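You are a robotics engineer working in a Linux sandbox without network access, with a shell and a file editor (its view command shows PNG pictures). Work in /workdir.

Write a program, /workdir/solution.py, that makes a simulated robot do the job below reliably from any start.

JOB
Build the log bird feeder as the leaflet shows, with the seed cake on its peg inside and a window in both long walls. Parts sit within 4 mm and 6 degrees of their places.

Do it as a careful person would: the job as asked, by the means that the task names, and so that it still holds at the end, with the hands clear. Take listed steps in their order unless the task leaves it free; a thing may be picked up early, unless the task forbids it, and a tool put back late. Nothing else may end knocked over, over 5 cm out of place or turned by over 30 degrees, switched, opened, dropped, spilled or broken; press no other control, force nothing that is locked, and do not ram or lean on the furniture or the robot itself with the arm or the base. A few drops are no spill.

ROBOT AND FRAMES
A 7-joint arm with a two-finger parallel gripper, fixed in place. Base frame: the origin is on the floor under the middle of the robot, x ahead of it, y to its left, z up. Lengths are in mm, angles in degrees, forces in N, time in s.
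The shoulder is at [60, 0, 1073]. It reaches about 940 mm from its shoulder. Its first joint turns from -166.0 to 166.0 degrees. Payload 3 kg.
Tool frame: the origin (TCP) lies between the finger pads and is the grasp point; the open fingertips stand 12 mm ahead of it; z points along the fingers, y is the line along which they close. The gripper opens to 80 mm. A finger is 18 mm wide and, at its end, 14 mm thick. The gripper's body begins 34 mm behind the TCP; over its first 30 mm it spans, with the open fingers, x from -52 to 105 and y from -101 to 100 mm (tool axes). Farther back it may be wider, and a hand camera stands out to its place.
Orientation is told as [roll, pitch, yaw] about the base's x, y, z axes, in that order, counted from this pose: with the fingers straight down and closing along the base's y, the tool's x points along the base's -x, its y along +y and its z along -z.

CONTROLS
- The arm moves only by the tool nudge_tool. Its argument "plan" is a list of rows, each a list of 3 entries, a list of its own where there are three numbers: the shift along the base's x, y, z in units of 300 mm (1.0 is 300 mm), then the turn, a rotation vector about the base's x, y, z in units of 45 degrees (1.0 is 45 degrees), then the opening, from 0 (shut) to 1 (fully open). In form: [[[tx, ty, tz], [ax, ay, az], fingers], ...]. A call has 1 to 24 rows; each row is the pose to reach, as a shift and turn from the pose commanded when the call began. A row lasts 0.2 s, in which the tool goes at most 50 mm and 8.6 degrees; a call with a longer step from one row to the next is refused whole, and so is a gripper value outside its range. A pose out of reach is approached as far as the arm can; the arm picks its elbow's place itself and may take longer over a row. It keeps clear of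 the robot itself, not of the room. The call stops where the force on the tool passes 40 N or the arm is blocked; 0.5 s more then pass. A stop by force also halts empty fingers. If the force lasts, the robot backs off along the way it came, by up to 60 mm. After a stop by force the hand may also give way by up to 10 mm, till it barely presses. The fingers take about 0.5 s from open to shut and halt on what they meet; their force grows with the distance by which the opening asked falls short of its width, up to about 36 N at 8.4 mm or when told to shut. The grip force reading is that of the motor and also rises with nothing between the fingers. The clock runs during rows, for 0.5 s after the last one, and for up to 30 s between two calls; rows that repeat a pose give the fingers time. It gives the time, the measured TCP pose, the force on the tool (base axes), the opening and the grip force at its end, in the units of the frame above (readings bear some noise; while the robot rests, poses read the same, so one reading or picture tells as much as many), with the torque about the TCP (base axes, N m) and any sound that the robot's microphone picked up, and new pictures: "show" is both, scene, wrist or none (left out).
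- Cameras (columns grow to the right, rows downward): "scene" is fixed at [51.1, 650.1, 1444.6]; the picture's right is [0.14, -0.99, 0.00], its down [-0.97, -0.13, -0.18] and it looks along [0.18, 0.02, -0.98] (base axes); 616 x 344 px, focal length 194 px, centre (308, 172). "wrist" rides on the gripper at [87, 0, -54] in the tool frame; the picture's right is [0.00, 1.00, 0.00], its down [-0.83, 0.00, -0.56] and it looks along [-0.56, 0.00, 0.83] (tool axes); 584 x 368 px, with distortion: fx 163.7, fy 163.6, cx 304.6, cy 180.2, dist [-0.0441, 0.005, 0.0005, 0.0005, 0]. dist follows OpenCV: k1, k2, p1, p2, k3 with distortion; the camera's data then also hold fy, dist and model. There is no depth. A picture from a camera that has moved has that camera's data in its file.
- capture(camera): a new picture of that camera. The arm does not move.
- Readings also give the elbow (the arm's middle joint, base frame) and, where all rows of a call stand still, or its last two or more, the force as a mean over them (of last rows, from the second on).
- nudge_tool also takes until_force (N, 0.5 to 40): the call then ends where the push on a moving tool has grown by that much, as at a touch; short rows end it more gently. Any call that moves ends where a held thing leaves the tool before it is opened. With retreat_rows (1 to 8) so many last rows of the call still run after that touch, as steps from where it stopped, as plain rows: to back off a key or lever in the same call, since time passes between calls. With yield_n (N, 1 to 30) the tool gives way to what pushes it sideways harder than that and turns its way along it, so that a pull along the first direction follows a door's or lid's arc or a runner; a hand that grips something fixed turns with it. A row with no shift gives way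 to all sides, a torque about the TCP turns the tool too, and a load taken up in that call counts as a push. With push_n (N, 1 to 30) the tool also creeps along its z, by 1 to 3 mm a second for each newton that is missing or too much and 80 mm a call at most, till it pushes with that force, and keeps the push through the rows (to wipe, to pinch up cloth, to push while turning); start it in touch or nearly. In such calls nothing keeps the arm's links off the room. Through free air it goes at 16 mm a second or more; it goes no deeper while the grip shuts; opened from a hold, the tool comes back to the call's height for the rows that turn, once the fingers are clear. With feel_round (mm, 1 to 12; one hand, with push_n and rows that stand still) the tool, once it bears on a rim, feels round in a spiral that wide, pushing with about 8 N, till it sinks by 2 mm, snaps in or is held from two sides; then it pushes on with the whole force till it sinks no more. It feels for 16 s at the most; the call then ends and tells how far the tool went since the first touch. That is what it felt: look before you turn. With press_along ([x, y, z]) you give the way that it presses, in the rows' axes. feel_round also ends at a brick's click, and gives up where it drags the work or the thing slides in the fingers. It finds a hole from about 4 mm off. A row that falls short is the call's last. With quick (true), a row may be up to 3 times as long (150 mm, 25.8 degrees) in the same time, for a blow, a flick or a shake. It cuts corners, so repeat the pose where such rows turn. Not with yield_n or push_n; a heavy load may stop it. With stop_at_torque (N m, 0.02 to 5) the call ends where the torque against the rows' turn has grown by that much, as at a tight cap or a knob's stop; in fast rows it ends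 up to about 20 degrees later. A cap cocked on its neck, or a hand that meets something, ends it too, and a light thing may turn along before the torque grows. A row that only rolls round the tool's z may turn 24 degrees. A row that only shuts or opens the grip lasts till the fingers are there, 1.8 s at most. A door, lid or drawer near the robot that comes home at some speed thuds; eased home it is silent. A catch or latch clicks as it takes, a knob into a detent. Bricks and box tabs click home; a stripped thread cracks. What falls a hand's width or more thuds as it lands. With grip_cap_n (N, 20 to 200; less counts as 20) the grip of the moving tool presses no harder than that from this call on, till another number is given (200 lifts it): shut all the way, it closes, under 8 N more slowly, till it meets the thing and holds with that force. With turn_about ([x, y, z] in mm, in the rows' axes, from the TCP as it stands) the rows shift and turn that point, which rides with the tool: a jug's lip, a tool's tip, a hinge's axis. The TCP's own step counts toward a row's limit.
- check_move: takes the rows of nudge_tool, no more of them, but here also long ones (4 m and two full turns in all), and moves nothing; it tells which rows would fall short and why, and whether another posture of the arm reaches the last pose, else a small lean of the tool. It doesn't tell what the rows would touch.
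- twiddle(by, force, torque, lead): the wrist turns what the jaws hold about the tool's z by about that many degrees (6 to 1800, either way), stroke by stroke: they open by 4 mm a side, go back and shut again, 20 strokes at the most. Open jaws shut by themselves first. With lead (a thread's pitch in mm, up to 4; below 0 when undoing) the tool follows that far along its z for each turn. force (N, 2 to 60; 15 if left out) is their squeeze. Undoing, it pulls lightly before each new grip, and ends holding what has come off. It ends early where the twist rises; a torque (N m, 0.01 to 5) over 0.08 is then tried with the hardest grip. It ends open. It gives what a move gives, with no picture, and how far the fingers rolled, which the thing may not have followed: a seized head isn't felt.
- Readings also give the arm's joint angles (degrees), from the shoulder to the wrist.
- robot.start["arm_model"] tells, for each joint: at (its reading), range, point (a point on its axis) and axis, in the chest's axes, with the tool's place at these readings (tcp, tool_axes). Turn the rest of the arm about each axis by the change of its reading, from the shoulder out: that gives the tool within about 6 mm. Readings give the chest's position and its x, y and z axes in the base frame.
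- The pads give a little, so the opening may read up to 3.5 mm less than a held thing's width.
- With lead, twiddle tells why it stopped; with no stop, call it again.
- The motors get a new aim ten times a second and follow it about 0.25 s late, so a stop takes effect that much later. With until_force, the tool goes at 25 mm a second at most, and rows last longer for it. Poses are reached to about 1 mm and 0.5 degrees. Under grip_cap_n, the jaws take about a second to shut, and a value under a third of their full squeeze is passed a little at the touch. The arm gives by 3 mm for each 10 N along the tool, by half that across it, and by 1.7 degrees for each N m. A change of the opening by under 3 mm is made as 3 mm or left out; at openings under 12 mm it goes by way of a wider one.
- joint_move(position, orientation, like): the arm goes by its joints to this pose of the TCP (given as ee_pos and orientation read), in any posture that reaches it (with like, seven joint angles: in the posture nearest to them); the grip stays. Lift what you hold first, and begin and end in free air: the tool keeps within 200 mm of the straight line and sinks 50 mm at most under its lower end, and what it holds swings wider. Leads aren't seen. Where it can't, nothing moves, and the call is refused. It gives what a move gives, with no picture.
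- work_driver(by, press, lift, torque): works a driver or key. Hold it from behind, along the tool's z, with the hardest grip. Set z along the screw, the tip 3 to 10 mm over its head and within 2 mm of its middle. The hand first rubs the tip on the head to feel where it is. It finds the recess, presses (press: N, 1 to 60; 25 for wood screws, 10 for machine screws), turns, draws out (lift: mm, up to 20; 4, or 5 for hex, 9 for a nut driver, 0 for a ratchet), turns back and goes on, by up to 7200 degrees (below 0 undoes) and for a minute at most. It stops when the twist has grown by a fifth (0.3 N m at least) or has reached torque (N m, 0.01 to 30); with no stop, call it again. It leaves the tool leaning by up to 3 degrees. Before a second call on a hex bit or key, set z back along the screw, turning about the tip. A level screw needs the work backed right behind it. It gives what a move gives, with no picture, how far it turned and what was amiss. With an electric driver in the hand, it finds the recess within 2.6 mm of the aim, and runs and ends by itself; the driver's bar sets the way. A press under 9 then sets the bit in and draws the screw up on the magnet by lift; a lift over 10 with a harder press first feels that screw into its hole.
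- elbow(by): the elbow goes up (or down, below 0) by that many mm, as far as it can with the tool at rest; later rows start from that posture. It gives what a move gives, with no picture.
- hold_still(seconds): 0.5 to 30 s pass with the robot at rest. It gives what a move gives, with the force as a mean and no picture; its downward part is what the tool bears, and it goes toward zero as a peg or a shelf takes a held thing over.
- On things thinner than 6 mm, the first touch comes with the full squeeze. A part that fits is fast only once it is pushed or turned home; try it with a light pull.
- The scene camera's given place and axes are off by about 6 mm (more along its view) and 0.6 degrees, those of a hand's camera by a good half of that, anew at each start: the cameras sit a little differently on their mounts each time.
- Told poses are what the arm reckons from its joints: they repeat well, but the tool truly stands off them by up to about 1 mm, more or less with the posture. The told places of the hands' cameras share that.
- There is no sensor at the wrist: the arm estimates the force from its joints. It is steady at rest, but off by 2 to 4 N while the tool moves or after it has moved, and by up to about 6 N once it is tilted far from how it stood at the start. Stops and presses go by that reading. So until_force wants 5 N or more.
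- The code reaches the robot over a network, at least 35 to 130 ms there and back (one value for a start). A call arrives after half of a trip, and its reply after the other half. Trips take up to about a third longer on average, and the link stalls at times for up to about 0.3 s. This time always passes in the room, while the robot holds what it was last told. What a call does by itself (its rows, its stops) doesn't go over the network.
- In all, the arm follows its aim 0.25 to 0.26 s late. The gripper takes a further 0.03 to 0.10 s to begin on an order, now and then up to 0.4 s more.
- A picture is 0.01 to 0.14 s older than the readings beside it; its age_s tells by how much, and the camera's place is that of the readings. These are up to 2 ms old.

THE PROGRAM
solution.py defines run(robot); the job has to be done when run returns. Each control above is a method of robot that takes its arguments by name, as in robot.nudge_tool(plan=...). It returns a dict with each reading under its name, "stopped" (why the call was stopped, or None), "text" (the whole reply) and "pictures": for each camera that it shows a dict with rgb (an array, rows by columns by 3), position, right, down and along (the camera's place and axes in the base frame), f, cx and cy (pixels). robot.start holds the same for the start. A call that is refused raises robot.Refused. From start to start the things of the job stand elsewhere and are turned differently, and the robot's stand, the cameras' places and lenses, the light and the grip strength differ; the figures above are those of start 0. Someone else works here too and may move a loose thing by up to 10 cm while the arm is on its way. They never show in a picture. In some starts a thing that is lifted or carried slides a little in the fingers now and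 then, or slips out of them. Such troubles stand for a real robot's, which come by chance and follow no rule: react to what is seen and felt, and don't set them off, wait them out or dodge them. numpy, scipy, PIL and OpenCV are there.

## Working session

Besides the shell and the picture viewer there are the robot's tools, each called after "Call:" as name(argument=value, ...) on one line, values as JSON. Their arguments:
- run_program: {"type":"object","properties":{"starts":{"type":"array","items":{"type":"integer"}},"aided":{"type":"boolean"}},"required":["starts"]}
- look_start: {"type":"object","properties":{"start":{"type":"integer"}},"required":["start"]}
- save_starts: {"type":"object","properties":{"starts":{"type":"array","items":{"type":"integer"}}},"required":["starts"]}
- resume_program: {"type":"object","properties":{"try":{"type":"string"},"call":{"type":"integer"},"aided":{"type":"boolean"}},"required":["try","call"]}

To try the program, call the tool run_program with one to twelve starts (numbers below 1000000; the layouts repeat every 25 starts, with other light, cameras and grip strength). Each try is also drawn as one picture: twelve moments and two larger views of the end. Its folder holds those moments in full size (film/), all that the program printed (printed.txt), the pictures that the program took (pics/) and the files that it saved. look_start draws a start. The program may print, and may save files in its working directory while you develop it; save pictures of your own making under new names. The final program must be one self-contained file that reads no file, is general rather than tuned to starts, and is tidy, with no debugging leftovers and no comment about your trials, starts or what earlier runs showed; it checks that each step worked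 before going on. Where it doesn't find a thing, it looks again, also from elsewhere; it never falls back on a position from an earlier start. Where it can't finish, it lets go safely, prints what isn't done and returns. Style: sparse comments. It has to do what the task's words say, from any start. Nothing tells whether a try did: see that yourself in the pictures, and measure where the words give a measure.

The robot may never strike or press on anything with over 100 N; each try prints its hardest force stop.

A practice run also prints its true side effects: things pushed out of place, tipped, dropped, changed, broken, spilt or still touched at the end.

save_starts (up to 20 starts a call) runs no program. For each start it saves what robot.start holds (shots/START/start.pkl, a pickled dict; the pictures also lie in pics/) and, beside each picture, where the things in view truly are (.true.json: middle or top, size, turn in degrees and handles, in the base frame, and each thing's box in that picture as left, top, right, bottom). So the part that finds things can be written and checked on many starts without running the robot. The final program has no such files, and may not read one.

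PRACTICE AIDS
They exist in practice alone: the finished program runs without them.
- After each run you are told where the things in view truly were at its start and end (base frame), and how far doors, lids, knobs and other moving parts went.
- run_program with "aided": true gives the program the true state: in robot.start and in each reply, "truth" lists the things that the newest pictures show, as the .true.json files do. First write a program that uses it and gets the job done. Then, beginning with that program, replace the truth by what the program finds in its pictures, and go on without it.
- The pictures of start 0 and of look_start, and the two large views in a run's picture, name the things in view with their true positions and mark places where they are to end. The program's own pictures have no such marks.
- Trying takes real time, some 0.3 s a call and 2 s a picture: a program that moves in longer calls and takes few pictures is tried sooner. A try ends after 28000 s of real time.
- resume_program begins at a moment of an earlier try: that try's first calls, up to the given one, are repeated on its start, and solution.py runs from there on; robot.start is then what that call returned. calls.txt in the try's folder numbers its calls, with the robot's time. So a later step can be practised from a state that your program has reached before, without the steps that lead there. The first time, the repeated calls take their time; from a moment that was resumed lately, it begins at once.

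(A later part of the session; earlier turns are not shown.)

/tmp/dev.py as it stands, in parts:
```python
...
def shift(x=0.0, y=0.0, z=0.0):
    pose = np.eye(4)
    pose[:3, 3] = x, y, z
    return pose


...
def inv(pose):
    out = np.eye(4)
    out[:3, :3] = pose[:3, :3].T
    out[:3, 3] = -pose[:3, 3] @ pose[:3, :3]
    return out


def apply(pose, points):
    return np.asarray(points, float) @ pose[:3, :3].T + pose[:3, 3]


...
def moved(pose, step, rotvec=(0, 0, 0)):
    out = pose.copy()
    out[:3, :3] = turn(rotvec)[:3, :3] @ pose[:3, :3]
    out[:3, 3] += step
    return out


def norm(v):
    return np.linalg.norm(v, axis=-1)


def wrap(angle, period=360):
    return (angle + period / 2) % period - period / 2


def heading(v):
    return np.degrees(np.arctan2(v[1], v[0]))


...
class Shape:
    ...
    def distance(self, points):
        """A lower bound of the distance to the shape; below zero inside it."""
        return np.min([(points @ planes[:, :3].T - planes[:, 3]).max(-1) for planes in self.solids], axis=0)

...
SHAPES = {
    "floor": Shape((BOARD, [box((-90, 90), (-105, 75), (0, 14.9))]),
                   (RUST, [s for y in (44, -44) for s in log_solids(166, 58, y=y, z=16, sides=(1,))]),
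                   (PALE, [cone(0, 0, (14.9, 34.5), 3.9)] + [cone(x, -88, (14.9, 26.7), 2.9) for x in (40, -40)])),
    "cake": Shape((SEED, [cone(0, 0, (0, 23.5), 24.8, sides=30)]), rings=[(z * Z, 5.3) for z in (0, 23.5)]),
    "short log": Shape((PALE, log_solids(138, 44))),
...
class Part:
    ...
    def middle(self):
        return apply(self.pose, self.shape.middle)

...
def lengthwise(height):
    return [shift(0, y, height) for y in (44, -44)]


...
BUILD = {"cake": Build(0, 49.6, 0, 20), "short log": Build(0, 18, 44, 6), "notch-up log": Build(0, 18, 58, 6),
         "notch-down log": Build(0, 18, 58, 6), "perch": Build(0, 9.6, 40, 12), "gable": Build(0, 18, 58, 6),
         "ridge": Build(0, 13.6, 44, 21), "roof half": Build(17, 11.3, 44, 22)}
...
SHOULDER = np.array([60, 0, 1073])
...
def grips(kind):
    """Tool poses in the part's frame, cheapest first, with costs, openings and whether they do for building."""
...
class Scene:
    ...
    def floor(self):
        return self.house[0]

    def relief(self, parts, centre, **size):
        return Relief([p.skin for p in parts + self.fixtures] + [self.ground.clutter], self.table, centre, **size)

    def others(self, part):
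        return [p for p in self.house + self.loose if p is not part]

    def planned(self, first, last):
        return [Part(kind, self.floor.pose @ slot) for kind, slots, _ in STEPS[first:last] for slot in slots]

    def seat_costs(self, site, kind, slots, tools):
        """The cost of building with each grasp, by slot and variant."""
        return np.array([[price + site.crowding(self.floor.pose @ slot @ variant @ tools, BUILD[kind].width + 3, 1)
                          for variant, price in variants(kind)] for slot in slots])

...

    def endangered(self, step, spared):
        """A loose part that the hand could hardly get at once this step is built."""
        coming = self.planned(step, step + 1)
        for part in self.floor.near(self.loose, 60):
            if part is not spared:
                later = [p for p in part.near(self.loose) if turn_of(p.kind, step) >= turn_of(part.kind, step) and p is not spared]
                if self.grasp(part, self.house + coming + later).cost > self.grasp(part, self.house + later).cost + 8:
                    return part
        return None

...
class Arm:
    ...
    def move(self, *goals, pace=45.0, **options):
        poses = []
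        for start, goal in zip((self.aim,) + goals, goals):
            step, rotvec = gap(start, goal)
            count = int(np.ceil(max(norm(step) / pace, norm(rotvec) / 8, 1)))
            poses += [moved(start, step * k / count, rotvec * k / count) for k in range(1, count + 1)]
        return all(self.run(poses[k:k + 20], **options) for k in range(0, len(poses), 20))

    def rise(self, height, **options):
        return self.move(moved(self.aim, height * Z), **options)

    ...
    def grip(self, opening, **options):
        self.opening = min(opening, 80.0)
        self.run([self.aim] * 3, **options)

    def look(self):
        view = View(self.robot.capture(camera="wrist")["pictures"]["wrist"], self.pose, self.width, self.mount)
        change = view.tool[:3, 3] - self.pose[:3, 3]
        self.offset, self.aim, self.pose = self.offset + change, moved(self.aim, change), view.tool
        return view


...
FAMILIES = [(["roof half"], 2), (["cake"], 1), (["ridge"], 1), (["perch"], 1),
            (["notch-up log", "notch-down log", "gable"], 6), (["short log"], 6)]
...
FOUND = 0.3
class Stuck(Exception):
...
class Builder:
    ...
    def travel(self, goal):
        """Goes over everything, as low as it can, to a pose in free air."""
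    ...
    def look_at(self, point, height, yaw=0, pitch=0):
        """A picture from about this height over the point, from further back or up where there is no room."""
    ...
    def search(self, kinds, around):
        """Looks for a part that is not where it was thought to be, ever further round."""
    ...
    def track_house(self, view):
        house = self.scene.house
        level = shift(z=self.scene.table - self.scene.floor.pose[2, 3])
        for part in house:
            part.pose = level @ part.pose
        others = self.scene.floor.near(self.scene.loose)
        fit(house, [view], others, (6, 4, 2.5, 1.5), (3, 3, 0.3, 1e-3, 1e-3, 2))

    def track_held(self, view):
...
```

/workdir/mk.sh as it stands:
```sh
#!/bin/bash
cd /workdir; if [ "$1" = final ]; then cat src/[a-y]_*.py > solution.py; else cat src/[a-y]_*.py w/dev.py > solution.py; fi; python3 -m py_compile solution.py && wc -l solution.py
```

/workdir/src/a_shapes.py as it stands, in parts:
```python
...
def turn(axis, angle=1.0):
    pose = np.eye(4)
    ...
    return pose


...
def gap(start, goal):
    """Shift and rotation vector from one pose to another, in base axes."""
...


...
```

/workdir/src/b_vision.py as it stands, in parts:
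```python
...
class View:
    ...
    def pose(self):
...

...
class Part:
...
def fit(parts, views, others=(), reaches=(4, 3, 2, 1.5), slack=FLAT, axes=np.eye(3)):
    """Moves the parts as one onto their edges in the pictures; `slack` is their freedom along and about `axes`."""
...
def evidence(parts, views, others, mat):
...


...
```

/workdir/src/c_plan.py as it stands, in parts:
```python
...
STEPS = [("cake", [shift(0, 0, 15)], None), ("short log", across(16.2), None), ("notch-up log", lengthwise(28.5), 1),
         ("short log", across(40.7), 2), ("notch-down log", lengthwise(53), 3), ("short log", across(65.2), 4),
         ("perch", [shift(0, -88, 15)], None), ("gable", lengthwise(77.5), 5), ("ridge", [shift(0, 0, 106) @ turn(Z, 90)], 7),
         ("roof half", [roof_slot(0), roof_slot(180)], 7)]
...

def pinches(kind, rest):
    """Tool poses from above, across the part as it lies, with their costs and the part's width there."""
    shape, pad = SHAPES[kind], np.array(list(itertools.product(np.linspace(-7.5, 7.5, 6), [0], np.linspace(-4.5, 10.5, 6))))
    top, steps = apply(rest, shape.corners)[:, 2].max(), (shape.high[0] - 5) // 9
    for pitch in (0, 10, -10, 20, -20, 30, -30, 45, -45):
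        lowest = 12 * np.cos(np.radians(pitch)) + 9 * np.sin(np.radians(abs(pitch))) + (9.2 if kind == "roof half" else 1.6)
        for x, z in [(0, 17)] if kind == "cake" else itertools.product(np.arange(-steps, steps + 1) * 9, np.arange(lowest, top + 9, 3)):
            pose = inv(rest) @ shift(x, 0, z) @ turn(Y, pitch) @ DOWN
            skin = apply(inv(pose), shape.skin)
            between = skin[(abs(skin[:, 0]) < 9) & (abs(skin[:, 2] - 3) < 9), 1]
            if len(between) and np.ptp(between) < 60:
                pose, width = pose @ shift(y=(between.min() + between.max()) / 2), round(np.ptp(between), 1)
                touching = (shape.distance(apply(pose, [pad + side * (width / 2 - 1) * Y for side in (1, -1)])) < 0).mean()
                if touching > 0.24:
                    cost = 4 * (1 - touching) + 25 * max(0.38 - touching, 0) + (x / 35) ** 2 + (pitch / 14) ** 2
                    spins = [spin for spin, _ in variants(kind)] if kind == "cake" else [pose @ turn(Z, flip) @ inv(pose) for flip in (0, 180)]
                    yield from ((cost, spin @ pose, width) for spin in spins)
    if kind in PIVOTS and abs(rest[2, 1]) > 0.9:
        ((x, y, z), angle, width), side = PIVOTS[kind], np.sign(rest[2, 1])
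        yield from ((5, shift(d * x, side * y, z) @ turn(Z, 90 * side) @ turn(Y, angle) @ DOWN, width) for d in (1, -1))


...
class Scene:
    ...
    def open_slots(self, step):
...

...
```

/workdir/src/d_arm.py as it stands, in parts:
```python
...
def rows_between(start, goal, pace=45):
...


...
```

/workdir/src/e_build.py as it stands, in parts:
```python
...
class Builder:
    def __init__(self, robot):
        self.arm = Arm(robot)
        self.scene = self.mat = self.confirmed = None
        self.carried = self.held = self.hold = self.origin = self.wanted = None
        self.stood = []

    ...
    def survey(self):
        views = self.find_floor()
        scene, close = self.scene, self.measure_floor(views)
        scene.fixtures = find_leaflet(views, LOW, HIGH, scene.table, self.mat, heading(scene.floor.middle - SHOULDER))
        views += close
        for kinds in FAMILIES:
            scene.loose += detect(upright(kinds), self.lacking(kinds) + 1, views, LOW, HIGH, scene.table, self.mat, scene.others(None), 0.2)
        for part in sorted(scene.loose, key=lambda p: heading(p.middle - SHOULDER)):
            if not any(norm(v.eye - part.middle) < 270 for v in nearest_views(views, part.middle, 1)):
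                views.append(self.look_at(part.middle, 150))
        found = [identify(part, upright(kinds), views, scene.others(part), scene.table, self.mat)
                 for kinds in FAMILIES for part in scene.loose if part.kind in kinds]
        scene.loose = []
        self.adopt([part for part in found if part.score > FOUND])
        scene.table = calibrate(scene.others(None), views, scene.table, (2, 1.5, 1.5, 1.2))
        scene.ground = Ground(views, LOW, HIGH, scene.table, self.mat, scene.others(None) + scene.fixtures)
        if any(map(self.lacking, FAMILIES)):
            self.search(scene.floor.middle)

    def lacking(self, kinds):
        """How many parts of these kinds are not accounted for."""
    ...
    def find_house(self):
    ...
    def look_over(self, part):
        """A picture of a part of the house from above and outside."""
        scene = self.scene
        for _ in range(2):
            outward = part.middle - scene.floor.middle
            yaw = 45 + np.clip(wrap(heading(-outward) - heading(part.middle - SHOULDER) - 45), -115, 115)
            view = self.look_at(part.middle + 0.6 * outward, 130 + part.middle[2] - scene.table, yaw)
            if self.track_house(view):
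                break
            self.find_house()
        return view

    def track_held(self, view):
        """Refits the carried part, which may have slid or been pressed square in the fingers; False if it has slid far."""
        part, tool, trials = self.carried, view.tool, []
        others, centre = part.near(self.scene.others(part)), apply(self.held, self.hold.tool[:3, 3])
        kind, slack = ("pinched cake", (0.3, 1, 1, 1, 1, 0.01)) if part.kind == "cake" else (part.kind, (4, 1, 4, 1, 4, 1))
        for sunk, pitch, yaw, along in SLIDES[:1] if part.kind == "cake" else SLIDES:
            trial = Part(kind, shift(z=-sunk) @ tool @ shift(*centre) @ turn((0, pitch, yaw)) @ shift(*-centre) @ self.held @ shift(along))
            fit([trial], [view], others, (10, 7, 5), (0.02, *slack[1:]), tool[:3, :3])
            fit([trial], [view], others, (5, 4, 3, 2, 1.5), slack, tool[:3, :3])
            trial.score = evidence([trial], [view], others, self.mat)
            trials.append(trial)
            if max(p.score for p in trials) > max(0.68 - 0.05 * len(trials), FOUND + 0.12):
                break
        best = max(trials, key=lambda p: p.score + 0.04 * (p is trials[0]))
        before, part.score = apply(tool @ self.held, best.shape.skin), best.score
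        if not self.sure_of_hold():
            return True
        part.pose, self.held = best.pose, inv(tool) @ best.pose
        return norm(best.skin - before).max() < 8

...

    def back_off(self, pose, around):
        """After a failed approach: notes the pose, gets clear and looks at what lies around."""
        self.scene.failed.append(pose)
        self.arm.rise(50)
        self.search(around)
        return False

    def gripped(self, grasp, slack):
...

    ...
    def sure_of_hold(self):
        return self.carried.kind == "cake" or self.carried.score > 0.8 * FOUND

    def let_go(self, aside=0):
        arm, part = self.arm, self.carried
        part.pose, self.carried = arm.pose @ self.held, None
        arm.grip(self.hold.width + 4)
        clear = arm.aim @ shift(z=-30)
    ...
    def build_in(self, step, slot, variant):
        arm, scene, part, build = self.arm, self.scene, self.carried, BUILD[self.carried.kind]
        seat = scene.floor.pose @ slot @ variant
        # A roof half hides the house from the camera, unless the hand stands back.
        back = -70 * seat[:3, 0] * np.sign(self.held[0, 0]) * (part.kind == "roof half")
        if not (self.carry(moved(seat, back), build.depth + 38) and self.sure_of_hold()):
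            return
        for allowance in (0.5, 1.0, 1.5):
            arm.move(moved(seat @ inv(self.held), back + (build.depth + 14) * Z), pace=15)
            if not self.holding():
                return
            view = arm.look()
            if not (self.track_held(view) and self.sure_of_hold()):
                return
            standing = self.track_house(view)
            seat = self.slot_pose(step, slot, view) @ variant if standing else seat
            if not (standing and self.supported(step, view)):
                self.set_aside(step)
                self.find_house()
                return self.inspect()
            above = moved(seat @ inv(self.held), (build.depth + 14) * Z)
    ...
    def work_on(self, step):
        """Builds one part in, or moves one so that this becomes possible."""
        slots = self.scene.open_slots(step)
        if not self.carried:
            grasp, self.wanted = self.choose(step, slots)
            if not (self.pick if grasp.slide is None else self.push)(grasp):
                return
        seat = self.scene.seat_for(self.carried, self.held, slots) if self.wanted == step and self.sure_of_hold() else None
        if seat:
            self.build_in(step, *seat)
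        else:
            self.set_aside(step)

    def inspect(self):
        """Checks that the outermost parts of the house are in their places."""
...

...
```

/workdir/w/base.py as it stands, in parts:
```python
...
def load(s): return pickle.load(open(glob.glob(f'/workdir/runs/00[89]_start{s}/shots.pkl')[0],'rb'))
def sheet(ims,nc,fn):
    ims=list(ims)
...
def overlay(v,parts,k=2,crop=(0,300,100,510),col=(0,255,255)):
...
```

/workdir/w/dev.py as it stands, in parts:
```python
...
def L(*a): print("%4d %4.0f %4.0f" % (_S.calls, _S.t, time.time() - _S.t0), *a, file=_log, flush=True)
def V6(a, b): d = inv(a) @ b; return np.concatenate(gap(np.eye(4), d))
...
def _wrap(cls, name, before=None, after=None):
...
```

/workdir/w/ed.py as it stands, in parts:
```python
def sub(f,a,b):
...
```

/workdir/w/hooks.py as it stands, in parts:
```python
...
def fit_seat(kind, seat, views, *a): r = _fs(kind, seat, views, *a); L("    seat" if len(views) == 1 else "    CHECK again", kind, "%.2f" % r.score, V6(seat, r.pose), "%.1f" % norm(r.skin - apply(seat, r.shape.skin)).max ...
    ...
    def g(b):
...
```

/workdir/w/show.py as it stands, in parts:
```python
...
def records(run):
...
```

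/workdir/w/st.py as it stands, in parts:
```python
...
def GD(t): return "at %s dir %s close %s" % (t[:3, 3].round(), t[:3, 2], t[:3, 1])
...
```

View /workdir/w/a.png

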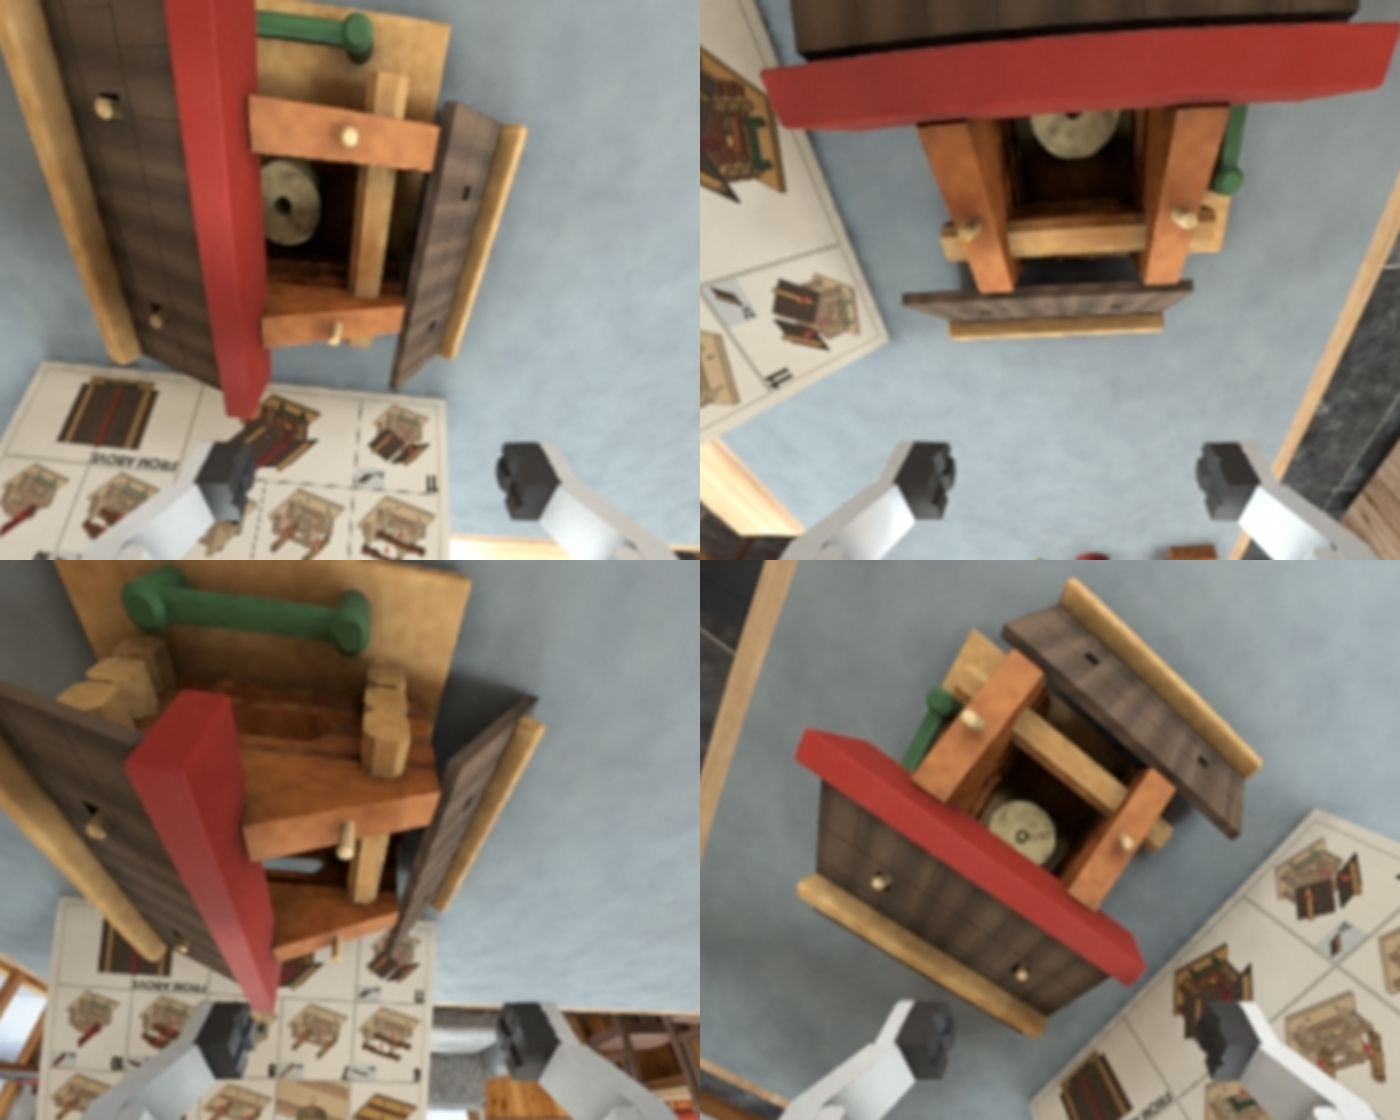

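```bash
cd /workdir/runs; sed -n '/=== STEP 8/,/=== STEP 9/p' 056_start549/log.txt | cut -c1-170 | head -90; echo; grep -h -B3 -A0 "NOT SEATED" 04[3-9]*/log.txt 05[0-6]*/log.txt | grep "CHECK again" | cut -c14-140; echo; grep -h "CHECK again" 05[456]*/log.txt | cut -c14-140 | sort | head -60
```

```text
 334  533  816 === STEP 8 ridge
 334  533  821 pick ridge [555.  51. 761.] c0.0 at [ 0.  0. 20.] dir [ 0.  0. -1.] close [ 0. -1.  0.] open 36
 337  545  829   there True ridge 0.71 [-0.06  0.16  0.   -0.   -0.   -0.05]
 340  550  832   grip 13.7 23.9
 344  556  842   held 0.48 [ 0.52 -0.17  0.13  0.07 -0.77  0.05] w 13.7
 346  558  845   held 0.47 [ 0.33 -0.53 -0.27 -0.91 -0.42 -0.09] w 13.7
 346  558  846   house True [0.51] [ 0.08  0.06  0.17 -0.    0.    0.07]
 346  558  846   slot [ 0.39 -0.61  0.02  0.    0.    0.63]
 348  561  848   insert from [ 0.09  0.56 23.92  0.06 -0.29  0.1 ]
 349  564  855      down [ 0.12  0.31  0.52 -0.04 -0.19  0.  ] [-0.8, -1.2, 3.9]
 349  564  855   inserted 0.5
 353  568  861   house True [0.45] [ 0.09 -0.14  0.12 -0.    0.    0.01]
 353  568  861   slot [-0.47  0.7   0.02 -0.   -0.    0.45]
 353  568  861     seat ridge 0.77 [-0.3  -0.21  2.33  0.02  2.24 -0.43] 5.8
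 355  574  866   house True [0.5] [ 0.64  0.27 -0.27  0.    0.    0.08]
 355  574  866   slot [-0.36  0.73  0.02 -0.   -0.    0.38]
 355  574  866     CHECK again ridge 0.75 [-0.   -0.53  1.21  0.4   1.87 -0.49] 4.3
 355  574  866   NOT SEATED 0.75 [-0.36  0.2   1.23  0.4   1.87 -0.11]
 355  574  866 pick ridge [481. 355. 868.] c0.0 at [ 0.  0. 17.] dir [ 0.  0. -1.] close [ 0. -1.  0.] open 36
 357  580  870   there True ridge 0.80 [ 0.05 -0.73  0.   -0.66  0.03  0.01]
 360  585  874   grip 13.7 24.0
 363  588  880   held 0.48 [ 0.53  1.9  -0.61  3.1  -2.01  0.16] w 13.7
 365  589  882   held 0.43 [ 1.71  0.01  1.22 -0.12  1.75 -0.21] w 13.7
 365  589  882   house True [0.53] [-0.58 -0.16  0.29 -0.   -0.   -0.03]
 365  589  883   slot [ 0.46 -0.8   0.02  0.    0.    0.26]
 367  591  885   insert from [ 0.02  0.39 23.75 -0.08  0.15 -0.32]
 368  594  891      down [-0.25  0.21  8.74  0.02  0.35 -0.32] [-0.3, -0.5, -0.9]
 369  597  896      ring [ 0.09  0.45  6.96  0.02 -0.15  0.48] [0.3, -1.1, 0.1]
 370  599  899      down [0.36 0.43 2.65 0.22 0.15 0.48] [-0.4, -1.1, 1.8]
 371  601  905      ring [0.64 0.24 2.65 0.02 0.15 0.68] [0.5, -0.1, 3.1]
 372  604  913      ring [1.03 0.41 2.45 0.12 0.25 0.78] [-0.8, -2.6, 2.7]
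 373  607  921      ring [1.03 0.15 2.45 0.22 0.25 0.58] [-0.4, -0.3, 2.2]
 374  611  930      ring [ 1.77 -0.39  2.35 -0.18  0.15  0.48] [-0.5, -1.0, 4.3]
 374  611  930   INSERT FAILED 2.3
 377  613  935   held 0.52 [ 1.52 -0.01 -0.48  0.09  0.42 -0.09] w 13.7
 377  613  936   house True [0.4] [-1.28  0.23  0.22 -0.   -0.    0.19]
 377  613  936   slot [ 0.67 -0.73  0.02  0.    0.    0.34]
 379  616  938   insert from [-0.18  0.05 23.87 -0.19  0.16 -0.28]
 380  619  945      down [-1.27  0.61  8.37  0.01  0.26 -0.28] [0.9, -1.8, 2.5]
 381  621  951      ring [-0.64  0.75  8.17  0.11  0.26  0.52] [0.5, 0.4, 3.5]
 382  624  957      ring [0.38 0.59 8.17 0.31 0.37 0.52] [0.3, 0.0, 3.7]
 383  627  965      ring [1.05 0.19 7.97 0.21 0.26 0.42] [1.5, -1.4, 4.9]
 384  631  974      ring [1.64 0.31 7.98 0.11 0.16 0.62] [-0.1, 0.4, 4.7]
 384  631  974   INSERT FAILED 8.0
 387  634  980   held 0.51 [ 0.16  0.08 -0.17  0.03  0.08  0.05] w 13.7
 387  634  980   house True [0.41] [-0.86 -0.   -0.23  0.    0.    0.08]
 387  634  980   slot [ 0.65 -0.67  0.02  0.    0.    0.51]
 389  636  983   insert from [ 0.31 -0.08 23.46  0.04 -0.16 -0.08]
 390  639  990      down [-1.2   0.75  8.32  0.14  0.44 -0.08] [0.7, -1.9, 0.1]
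 391  641  995      ring [-0.58  0.69  8.33 -0.16  0.24  0.42] [0.3, -2.2, 5.0]
 392  644 1002      ring [0.23 0.84 8.44 0.14 0.14 0.42] [0.5, -0.5, 3.4]
 393  647 1011      ring [0.55 0.5  8.24 0.24 0.24 0.32] [1.2, -1.6, 4.1]
 394  651 1020      ring [1.56 0.06 8.54 0.24 0.14 0.32] [0.3, -1.8, 3.2]
 394  651 1020   INSERT FAILED 8.5
 398  659 1035   held 0.38 [99.49  0.24 -0.12 -0.02 -0.16  0.14] w 13.7
 398  659 1035   SLID ridge 0.38 [99.49  0.24 -0.12 -0.02 -0.16  0.14]
 398  659 1035   SET ASIDE
 399  659 1039   held 0.38 [ 1.32 -0.06 -0.12 -0.07  0.08 -0.05] w 13.7
 401  665 1047   held 0.32 [-108.88    2.96   -0.07    4.6    -0.63    0.17] w 13.7
 401  665 1047   SLID ridge 0.32 [-108.88    2.96   -0.07    4.6    -0.63    0.17]
 401  665 1047   SET ASIDE
 402  665 1048   held 0.42 [-2.49  0.15  2.87  0.18  9.86  0.06] w 13.7
 402  665 1048   SLID ridge 0.42 [-2.49  0.15  2.87  0.18  9.86  0.06]
 404  668 1052   held 0.52 [ 2.23 -0.26 -0.1  -0.43 -4.2  -0.06] w 13.7
 409  674 1059   there True ridge 0.33 [ 3.35 -4.21 -0.   -0.   -0.    0.28]
 409  674 1060 pick ridge [273. 570. 761.] c0.1 at [-9.  0. 32.] dir [ 0.  0. -1.] close [0. 1. 0.] open 36
 412  682 1065   there True ridge 0.67 [ 0.45 -1.8   0.   -0.   -0.   -1.14]
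 415  687 1069   grip 13.7 23.7
 419  696 1081   held 0.69 [ 0.69  0.35  0.6   0.52 -0.75 -0.09] w 13.7
 421  697 1083   held 0.64 [-0.06 -0.1  -0.24 -0.09  0.46 -0.  ] w 13.7
 421  697 1083   house True [0.37] [-1.3  -0.14 -0.15  0.   -0.   -0.08]
 421  697 1083   slot [ 0.64 -0.68  0.02  0.    0.    0.54]
 423  699 1086   insert from [-0.81  0.46 23.66 -0.07 -0.19 -0.16]
 424  703 1090      down [-0.83  0.36  1.12  0.03  0.11 -0.26] [-2.0, -3.3, 5.2]
 424  703 1090   inserted 1.1
 428  707 1096   house True [0.38] [ 0.15  0.21 -0.31 -0.   -0.    0.03]
 428  707 1096   slot [-0.77  0.67  0.02 -0.   -0.    0.43]
 428  707 1096     seat ridge 0.77 [ 0.02 -0.35  0.06  0.14 -0.1  -0.7 ] 1.5
 428  707 1096   seated 0.77 [-0.75  0.32  0.02 -0.   -0.   -0.27]
 428  707 1096 === STEP 9 roof half

4     CHECK again short log 0.42 [ 0.58 -0.66 -2.99 -6.84 -2.62  0.68] 7.3
2     CHECK again roof half 0.70 [ 1.05  2.45  3.29  0.51  0.08 -0.31] 5.0
5     CHECK again gable 0.67 [  0.01  -3.24   2.68 -19.39  -0.37   0.01] 13.9
0     CHECK again ridge 0.74 [ 0.86  0.31  3.24 -0.   -1.67 -0.13] 5.8
6     CHECK again ridge 0.75 [-0.   -0.53  1.21  0.4   1.87 -0.49] 4.3

0     CHECK again perch 0.06 [ 0.09 -0.15  0.06 -0.03  0.11  0.21] 0.4
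0     CHECK again ridge 0.74 [ 0.86  0.31  3.24 -0.   -1.67 -0.13] 5.8
2     CHECK again roof half 0.05 [ 0.24  0.64  0.11  0.32 -0.63  0.45] 1.8
6     CHECK again ridge 0.75 [-0.   -0.53  1.21  0.4   1.87 -0.49] 4.3
8     CHECK again roof half 0.64 [-0.3  -0.2   0.62 -0.32 -0.21 -0.  ] 1.3
```

```bash
cd /workdir/w; cat > t47.py <<'EOF'
from st import *
for run in sys.argv[1:]:
    rec,get=records(run)
    mat=pickle.load(open(glob.glob(f'/workdir/runs/{run}*')[0]+'/cp_0.pkl','rb'))['mat']
    idx=[i for i,r in enumerate(rec) if r['tag']=='seated' and any(k=='ridge' and w!='loose' for k,q,w in r['parts']) or r['tag']=='seated' and any(k=='ridge' and w=='me' for k,q,w in r['parts'])]
    i=idx[0]; r,v,P=get(i); print(run,i,[(k,w) for k,q,w in r['parts']][-5:])
    me=[p for p in P if p.kind=='ridge'][0]; others=[p for p in P if p is not me]
    seat=P[0].pose@STEPS[8][1][0]
    if seat[:3,0]@me.pose[:3,0]<0: seat=seat@turn(Z,180)
    a=Part('ridge',seat.copy()); fit([a],[v],others,(5,3,2,1.5),(2,2,0.01,0.01,0.01,1),seat[:3,:3]); print('flat',evidence([a],[v],others,mat),V6(seat,a.pose) if 'V6' in globals() else gap(seat,a.pose))
    b=fit_seat('ridge',seat,[v],others,mat); print('free',b.score,gap(seat,b.pose))
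    sheet([overlay(v,[],2.5,(0,260,130,470)),overlay(v,[a],2.5,(0,260,130,470)),overlay(v,[b],2.5,(0,260,130,470))],2,'a.png')
EOF
OMP_NUM_THREADS=1 python3 t47.py 055_start548 056_start549
```

```text
055_start548 94 [('gable', 'house'), ('gable', 'house'), ('roof half', 'loose'), ('roof half', 'loose'), ('ridge', 'me')]
flat 0.5087806081092237 (array([0.07, 0.84, 0.  ]), array([-0.  , -0.  ,  0.16]))
free 0.6462552085988175 (array([0.66, 0.76, 3.31]), array([-0.26, -1.66,  0.2 ]))
056_start549 98 [('gable', 'house'), ('gable', 'house'), ('roof half', 'loose'), ('roof half', 'loose'), ('ridge', 'me')]
flat 0.6670242773247107 (array([0.16, 0.42, 0.  ]), array([-0.  ,  0.  , -0.03]))
free 0.7675142671505341 (array([0.24, 0.46, 2.55]), array([ 1.56, -1.58, -0.06]))
```

View /workdir/w/a.png

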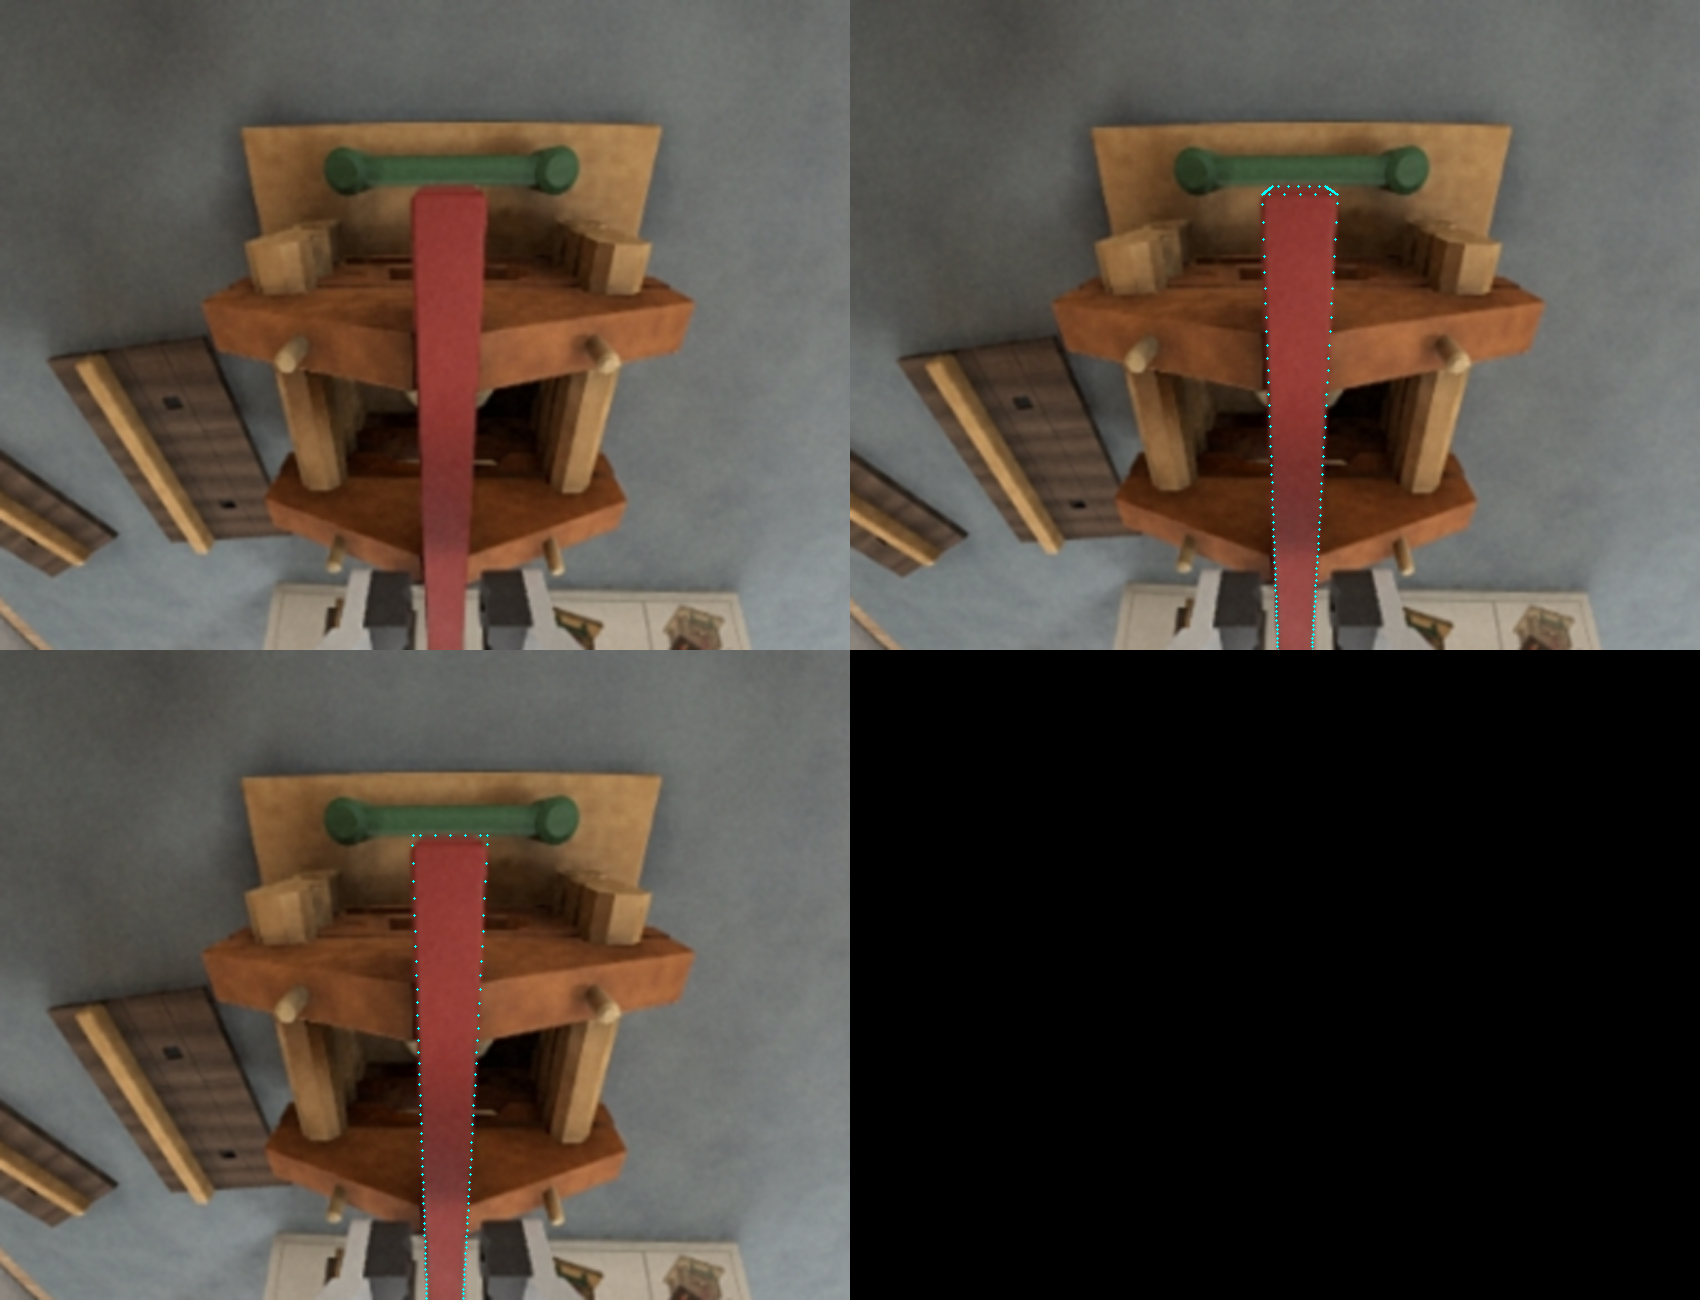

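```bash
cd /workdir; cp -r src bak/src_ctx13a; cd w; cat ed.py; cat > e1.py <<'EOF'
from ed import *
sub('c','''def pinches(kind, rest):
    """Tool poses from above, across the part as it lies, with their costs and the part's width there."""
    shape, pad = SHAPES[kind], np.array(list(itertools.product(np.linspace(-7.5, 7.5, 6), [0], np.linspace(-4.5, 10.5, 6))))
''','''def bearing(shape, tool, width):
    """The share of the pads that bears on a part."""
    pads = list(itertools.product(np.linspace(-7.5, 7.5, 6), (width / 2 - 1, 1 - width / 2), np.linspace(-4.5, 10.5, 6)))
    return (shape.distance(apply(tool, pads)) < 0).mean()


def pinches(kind, rest):
    """Tool poses from above, across the part as it lies, with their costs and the part's width there."""
    shape = SHAPES[kind]
''')
sub('c','''touching = (shape.distance(apply(pose, [pad + side * (width / 2 - 1) * Y for side in (1, -1)])) < 0).mean()''','''touching = bearing(shape, pose, width)''')
sub('c','''    def endangered(self, step, spared):''','''    def cramped(self, first):
        """Whether the hand has no room at a slot of this step or a later one, even with the loose parts gone."""
        for step, (kind, slots, _) in enumerate(STEPS[first:], first):
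            _, tools, rolls, _, _, detours = grips(kind)
            site = self.relief([self.floor] + self.planned(0, step), self.floor.middle)
            if self.seat_costs(site, kind, slots, tools[(detours == 0) & (rolls == 0)][:300], 1).min((1, 2)).max() > 10:
                return True
        return False

    def handle(self):
        """The best grasp of a sill or a wall's part, to draw the house along by."""
        sills = [Part("notch-down log", self.floor.pose @ place) for place in lengthwise(4)]
        walls = [p for p in self.house[1:] if p.kind.endswith(("log", "gable"))]
        return min((self.grasp(p, self.others(p)) for p in sills + walls), key=lambda grasp: grasp.cost)

    def endangered(self, step, spared):''')
sub('e','''            outward = part.middle - scene.floor.middle
            yaw = 45 + np.clip(wrap(heading(-outward) - heading(part.middle - SHOULDER) - 45), -115, 115)
            view = self.look_at(part.middle + 0.6 * outward, 130 + part.middle[2] - scene.table, yaw)
''','''            outward = np.copysign(42, part.pose[:2, 1] @ (part.middle - scene.floor.pose[:3, 3])[:2]) * part.pose[:3, 1]
            yaw = 45 + np.clip(wrap(heading(-outward) - heading(part.middle - SHOULDER) - 45), -115, 115)
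            view = self.look_at(part.middle + outward, 130 + part.middle[2] - scene.table, yaw)
''')
sub('e','''        best = max(trials, key=lambda p: p.score + 0.04 * (p is trials[0]))
''','''        best = max(trials, key=lambda p: p.score + 0.04 * (p is trials[0]) - norm(p.middle - trials[0].middle) / 900)
''')
sub('e','''        return self.carried.kind == "cake" or self.carried.score > 0.8 * FOUND
''','''        return self.carried.kind == "cake" or self.carried.score > 0.8 * FOUND

    def firm(self):
        """Whether the hold is known, and deep enough to build with."""
        return self.sure_of_hold() and bearing(self.carried.shape, inv(self.held) @ shift(z=-1.5), self.hold.width) > 0
''')
sub('e','''build.depth + 38) and self.sure_of_hold()):''','''build.depth + 38) and self.firm()):''')
sub('e','''if not (self.track_held(view) and self.sure_of_hold()):''','''if not (self.track_held(view) and self.firm()):''')
sub('e','''if self.wanted == step and self.sure_of_hold() else None''','''if self.wanted == step and self.firm() else None''')
sub('e','''    def back_off(self, pose, around):''','''    def draw_back(self):
        """Draws the house back to where it stood at first."""
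        arm, scene, grasp = self.arm, self.scene, self.scene.handle()
        if grasp.tool is None:
            raise Stuck("the feeder stands where the hand has no room")
        arm.opening, start, planned = grasp.opening, grasp.part.pose @ grasp.tool, scene.floor.pose
        there = self.travel(moved(start, 55 * Z)) and self.track_house(arm.look()) and rows_between(planned, scene.floor.pose, 5) < 0.4
        if there and arm.move(start, pace=5, until_force=10):
            arm.grip(0)
            if self.gripped(grasp, 0):
                arm.move(moved(start, (self.site - scene.floor.middle) * (1, 1, 0)), pace=5, until_force=15)
            arm.grip(grasp.opening)
            for part in scene.house:
                part.pose = moved(part.pose, gap(start, arm.pose)[0] * (1, 1, 0))
        scene.failed.append(start)
        arm.rise(50)
        self.find_house()
        self.inspect()

    def back_off(self, pose, around):''')
sub('e','''        slots = self.scene.open_slots(step)
        if not self.carried:
''','''        slots = self.scene.open_slots(step)
        if not self.carried:
            if norm(self.scene.floor.middle - self.site) > 12 and self.scene.cramped(step):
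                return self.draw_back()
''')
sub('e','''        self.scene = self.mat = self.confirmed = None''','''        self.scene = self.mat = self.site = self.confirmed = None''')
sub('e','''        if any(map(self.lacking, FAMILIES)):
            self.search(scene.floor.middle)

    def lacking''','''        self.site = scene.floor.middle
        if any(map(self.lacking, FAMILIES)):
            self.search(scene.floor.middle)

    def lacking''')
EOF
python3 e1.py; cat dev.py; cat base.py | head -20
```

```text
def sub(f,a,b):
    f='/workdir/'+{'a':'src/a_shapes.py','b':'src/b_vision.py','c':'src/c_plan.py','d':'src/d_arm.py','e':'src/e_build.py'}.get(f,f)
    s=open(f).read(); assert s.count(a)==1,(f,s.count(a),a); open(f,'w').write(s.replace(a,b))
def between(f,a,b,new):
    f='/workdir/'+{'a':'src/a_shapes.py','b':'src/b_vision.py','c':'src/c_plan.py','d':'src/d_arm.py','e':'src/e_build.py'}.get(f,f)
    s=open(f).read(); assert s.count(a)==1,(f,s.count(a),a); i=s.index(a); j=s.index(b,i+1) if b else len(s); open(f,'w').write(s[:i]+new+s[j:])


# ======== development harness (not part of the final program)
import sys, types, pickle, time, glob, os, traceback
np.set_printoptions(precision=2, suppress=True, linewidth=220)
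_m = types.ModuleType("sol"); _m.__dict__.update(globals()); sys.modules["sol"] = _m
for _c in list(globals().values()):
    if isinstance(_c, type) and _c.__module__ == __name__: _c.__module__ = "sol"
_log = open("log.txt", "w"); _S = types.SimpleNamespace(calls=0, pics=0, t=0, b=None, rec=[], t0=time.time(), tag="", replies=[])
OPT = dict(w.split("=") for w in open("/workdir/dev.txt").read().split()); START = os.getcwd().split("start")[-1]
def L(*a): print("%4d %4.0f %4.0f" % (_S.calls, _S.t, time.time() - _S.t0), *a, file=_log, flush=True)
def V6(a, b): d = inv(a) @ b; return np.concatenate(gap(np.eye(4), d))
def GD(t):
    r = Rotation.from_matrix((t @ DOWN)[:3, :3]).as_euler("xyz", degrees=True)
    return "at %s dir %s close %s" % (t[:3, 3].round(), t[:3, 2], t[:3, 1])
def strip(o): return {**o, "pictures": {c: {**p, "rgb": None} for c, p in o.get("pictures", {}).items()}}
class Proxy:
    def __init__(s, r): s.r = r; s.start = r.start; s.Refused = r.Refused
    def __getattr__(s, n):
        f = getattr(s.r, n)
        def g(**k):
            o = f(**k); _S.calls += 1; _S.t = o.get("t", _S.t)
            if n == "capture": _S.pics += 1
            if o.get("stopped") and "as much as was asked" not in o["stopped"]: L("STOP", o["stopped"], o["ee_pos"], o["wrist_force"], o["width"])
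            for key in o:
                if "sound" in key or "hear" in key: L("SOUND", o[key])
            if n != "capture": _S.last = o
            _S.replies.append((n, k, strip(o)))
            return o
        return g
def _wrap(cls, name, before=None, after=None):
    f = getattr(cls, name)
    def g(s, *a, **k):
        c = before(s, *a, **k) if before else None
        r = f(s, *a, **k)
        if after: after(s, c, r, *a, **k)
        return r
    setattr(cls, name, g)
def _rec(tag, b, view, part=None):
    _S.rec.append(dict(tag=tag, pic=view.n, tool=view.tool, width=view.w, mount=view.mount.copy(), mat=b.mat, table=b.scene.table,
                       parts=[(p.kind, p.pose.copy(), "me" if p is part else "house" if p in b.scene.house else "loose") for p in b.scene.others(None)]))
def _look(s, c, v): v.n, v.w = _S.pics, s.width
_wrap(Arm, "look", None, _look)
def _checkpoint(b, step):
    st = dict(scene=b.scene, mat=b.mat, arm={k: v for k, v in b.arm.__dict__.items() if k != "robot"}, step=step, calls=_S.calls, t=_S.t)
    pickle.dump(st, open(f"cp_{step}.pkl", "wb")); pickle.dump(_S.rec, open("rec.pkl", "wb")); L("=== STEP", step, STEPS[step][0] if step < len(STEPS) else "end")
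exec(open("/workdir/w/hooks.py").read())
_run = run
def run(robot):
    robot = Proxy(robot); _S.t = robot.start["t"]
    try:
        if robot.start["t"] > 1:
            folder, step = open("/workdir/resume.txt").read().split()
            st = pickle.load(open(f"/workdir/runs/{folder}/cp_{step}.pkl", "rb"))
            def survey(b):
                b.scene, b.mat = st["scene"], st["mat"]; b.arm.__dict__.update(st["arm"]); _S.calls = st["calls"]
            Builder.survey = survey
        elif "skip" in OPT:
            st = pickle.load(open(sorted(f for r in OPT["skip"].split(",") for f in glob.glob(f"/workdir/runs/{r}_start{START}/cp_0.pkl"))[-1], "rb"))
            def survey(b):
                b.scene, b.mat, b.arm.mount = st["scene"], st["mat"], st["arm"]["mount"]
                b.swing(450, heading(b.scene.floor.middle - SHOULDER)); b.arm.straighten(); b.arm.look()
            Builder.survey = survey
        Part.propped = Part.doubtful = False
        if "until" in OPT:
            left = Builder.unfinished
            Builder.unfinished = lambda b: {k: n for k, n in left(b).items() if k <= int(OPT["until"])}
        if "exp" in OPT: exec(open("/workdir/w/" + OPT["exp"]).read(), globals())
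        _run(robot)
    except Exception:
        L(traceback.format_exc()); raise
    finally:
        pickle.dump((strip(robot.start), _S.replies), open("replies.pkl", "wb")); pickle.dump(_S.rec, open("rec.pkl", "wb")); L("END pics", _S.pics)
        print("real %.0f s, %d pictures" % (time.time() - _S.t0, _S.pics))
import json,time,glob,pickle,os
exec(''.join(open(f).read() for f in sorted(glob.glob('/workdir/src/[a-y]_*.py'))))
np.set_printoptions(precision=2,suppress=True,linewidth=200)
def tool(r): return shift(*r['ee_pos'])@turn(Z,r['orientation'][2])@turn(Y,r['orientation'][1])@turn(X,r['orientation'][0])@turn(Y,180)
def truth(s):
    th={}
    for c in ['scene','wrist']:
        f=f'/workdir/shots/{s}/pics/000_{c}.true.json'
        if os.path.exists(f):
            for t in json.load(open(f))['things']: th[(t['name'],tuple(t['centre']))]=t
    out=[]
    for t in th.values():
        k={'feeder floor':'floor','seed cake':'cake'}.get(t['name'],t['name']);P=shift(*t['centre'][:2],740)@turn(Z,t['yaw'])
        if k=='floor':P=P@shift(0,15,0)
        if k=='roof half':P=P@turn(Z,-90)
        if k=='window log':k='notch-down log' if t['tilt']>90 else 'notch-up log'
        out.append(Part(k,P))
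    return out
def load(s): return pickle.load(open(glob.glob(f'/workdir/runs/00[89]_start{s}/shots.pkl')[0],'rb'))
def sheet(ims,nc,fn):
```

```bash
cd /workdir/w; python3 - <<'EOF'
from ed import *
sub('w/dev.py','''st = dict(scene=b.scene, mat=b.mat,''','''st = dict(scene=b.scene, mat=b.mat, site=b.site,''')
sub('w/dev.py','''b.arm.__dict__.update(st["arm"]); _S.calls = st["calls"]''','''b.arm.__dict__.update(st["arm"]); _S.calls = st["calls"]
                b.site = st["site"] if "site" in st else pickle.load(open(f"/workdir/runs/{folder}/cp_0.pkl", "rb"))["scene"].floor.middle''')
sub('w/dev.py','''st["arm"]["mount"]
''','''st["arm"]["mount"]; b.site = b.scene.floor.middle
''')
open('hooks.py','a').write('''_wrap(Builder, "draw_back", lambda b: (L("  DRAW BACK", b.site - b.scene.floor.middle), b.scene.floor.pose)[1], lambda b, c, r: L("  DRAWN", V6(c, b.scene.floor.pose), b.site - b.scene.floor.middle))
_wrap(Builder, "firm", None, lambda b, c, r: r or L("  NOT FIRM", "%.2f" % b.carried.score, inv(b.held)[:3, 3]))
''')
EOF
cat > t48.py <<'EOF'
from st import *
for k in BUILD: grips(k)
for st in (1,2,3,4,5,6):
    sc=pickle.load(open(f'/workdir/runs/056_start563/cp_{st}.pkl','rb'))['scene']
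    t0=time.time(); c=sc.cramped(st); t1=time.time(); g=sc.handle()
    print(st,c,'%.1fs'%(t1-t0),g.part.kind,apply(inv(sc.floor.pose),g.part.middle).round(),'%.1f'%g.cost,g.tool is not None and GD(g.tool),g.opening,g.width,'%.1fs'%(time.time()-t1),flush=True)
seen=set()
for folder in sorted(glob.glob('/workdir/runs/05[456]_start*')):
    n=int(folder.split('start')[1])%25
    if n in seen: continue
    seen.add(n)
    sc=pickle.load(open(folder+'/cp_1.pkl','rb'))['scene']
    t0=time.time(); c=sc.cramped(1);g=sc.handle(); print(n,c,'%.1fs'%(time.time()-t0),'%.1f'%g.cost,g.tool is not None and GD(g.tool),flush=True)
EOF
OMP_NUM_THREADS=1 python3 t48.py
```

```text
1 True 1.4s notch-down log [-0. 44. 16.] 8.9 at [-36.   0.  26.] dir [ 0.  0. -1.] close [0. 1. 0.] 32 18.0 0.3s
2 True 1.0s short log [58. -0. 28.] 1.6 at [-18.   0.  18.] dir [ 0.17  0.   -0.98] close [0. 1. 0.] 32 18.0 0.4s
3 True 1.0s short log [58. -0. 28.] 1.6 at [-18.   0.  20.] dir [ 0.  0. -1.] close [0. 1. 0.] 32 18.0 0.5s
4 True 0.6s short log [58.  0. 53.] 0.7 at [ 0.  0. 17.] dir [ 0.  0. -1.] close [0. 1. 0.] 40 18.0 1.5s
5 True 0.3s short log [58. -0. 53.] 0.7 at [ 0.  0. 17.] dir [ 0.  0. -1.] close [0. 1. 0.] 40 18.0 1.6s
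6 True 0.1s short log [58. -1. 77.] 0.7 at [ 0.  0. 17.] dir [ 0.  0. -1.] close [ 0. -1.  0.] 40 18.0 3.2s
0 False 2.4s 8.9 at [-36.   0.  26.] dir [ 0.  0. -1.] close [ 0. -1.  0.]
1 False 2.2s 8.9 at [-36.   0.  26.] dir [ 0.  0. -1.] close [0. 1. 0.]
2 False 1.8s 8.9 at [-36.   0.  26.] dir [ 0.  0. -1.] close [ 0. -1.  0.]
3 False 2.5s 8.9 at [-36.   0.  26.] dir [ 0.  0. -1.] close [0. 1. 0.]
4 False 1.7s 8.9 at [-36.   0.  26.] dir [ 0.  0. -1.] close [0. 1. 0.]
5 False 2.5s 8.9 at [-36.   0.  26.] dir [ 0.  0. -1.] close [0. 1. 0.]
6 False 2.4s 8.9 at [-36.   0.  26.] dir [ 0.  0. -1.] close [ 0. -1.  0.]
7 False 2.3s 8.9 at [-36.   0.  26.] dir [ 0.  0. -1.] close [ 0. -1.  0.]
8 False 2.2s 8.9 at [-36.   0.  26.] dir [ 0.  0. -1.] close [ 0. -1.  0.]
9 False 2.3s 8.9 at [-36.   0.  26.] dir [ 0.  0. -1.] close [ 0. -1.  0.]
10 False 1.9s 8.9 at [-36.   0.  26.] dir [ 0.  0. -1.] close [ 0. -1.  0.]
11 False 2.5s 8.9 at [-36.   0.  26.] dir [ 0.  0. -1.] close [ 0. -1.  0.]
12 False 2.2s 8.9 at [-36.   0.  26.] dir [ 0.  0. -1.] close [0. 1. 0.]
13 False 2.5s 8.9 at [-36.   0.  26.] dir [ 0.  0. -1.] close [0. 1. 0.]
14 False 2.4s 8.9 at [-36.   0.  26.] dir [ 0.  0. -1.] close [ 0. -1.  0.]
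15 False 2.3s 8.9 at [-36.   0.  26.] dir [ 0.  0. -1.] close [0. 1. 0.]
16 False 2.3s 8.9 at [-36.   0.  26.] dir [ 0.  0. -1.] close [0. 1. 0.]
17 False 2.3s 8.9 at [-36.   0.  26.] dir [ 0.  0. -1.] close [ 0. -1.  0.]
18 False 2.4s 8.9 at [-36.   0.  26.] dir [ 0.  0. -1.] close [0. 1. 0.]
19 False 2.4s 8.9 at [-36.   0.  26.] dir [ 0.  0. -1.] close [ 0. -1.  0.]
20 False 1.8s 8.9 at [-36.   0.  26.] dir [ 0.  0. -1.] close [0. 1. 0.]
21 False 2.4s 8.9 at [-36.   0.  26.] dir [ 0.  0. -1.] close [ 0. -1.  0.]
22 False 2.2s 8.9 at [-36.   0.  26.] dir [ 0.  0. -1.] close [ 0. -1.  0.]
23 False 2.2s 8.9 at [-36.   0.  26.] dir [ 0.  0. -1.] close [0. 1. 0.]
24 False 2.2s 8.9 at [-36.   0.  26.] dir [ 0.  0. -1.] close [ 0. -1.  0.]
```

```bash
cd /workdir; ./mk.sh; echo "056_start563 6" > resume.txt
```

```text
2044 solution.py
```

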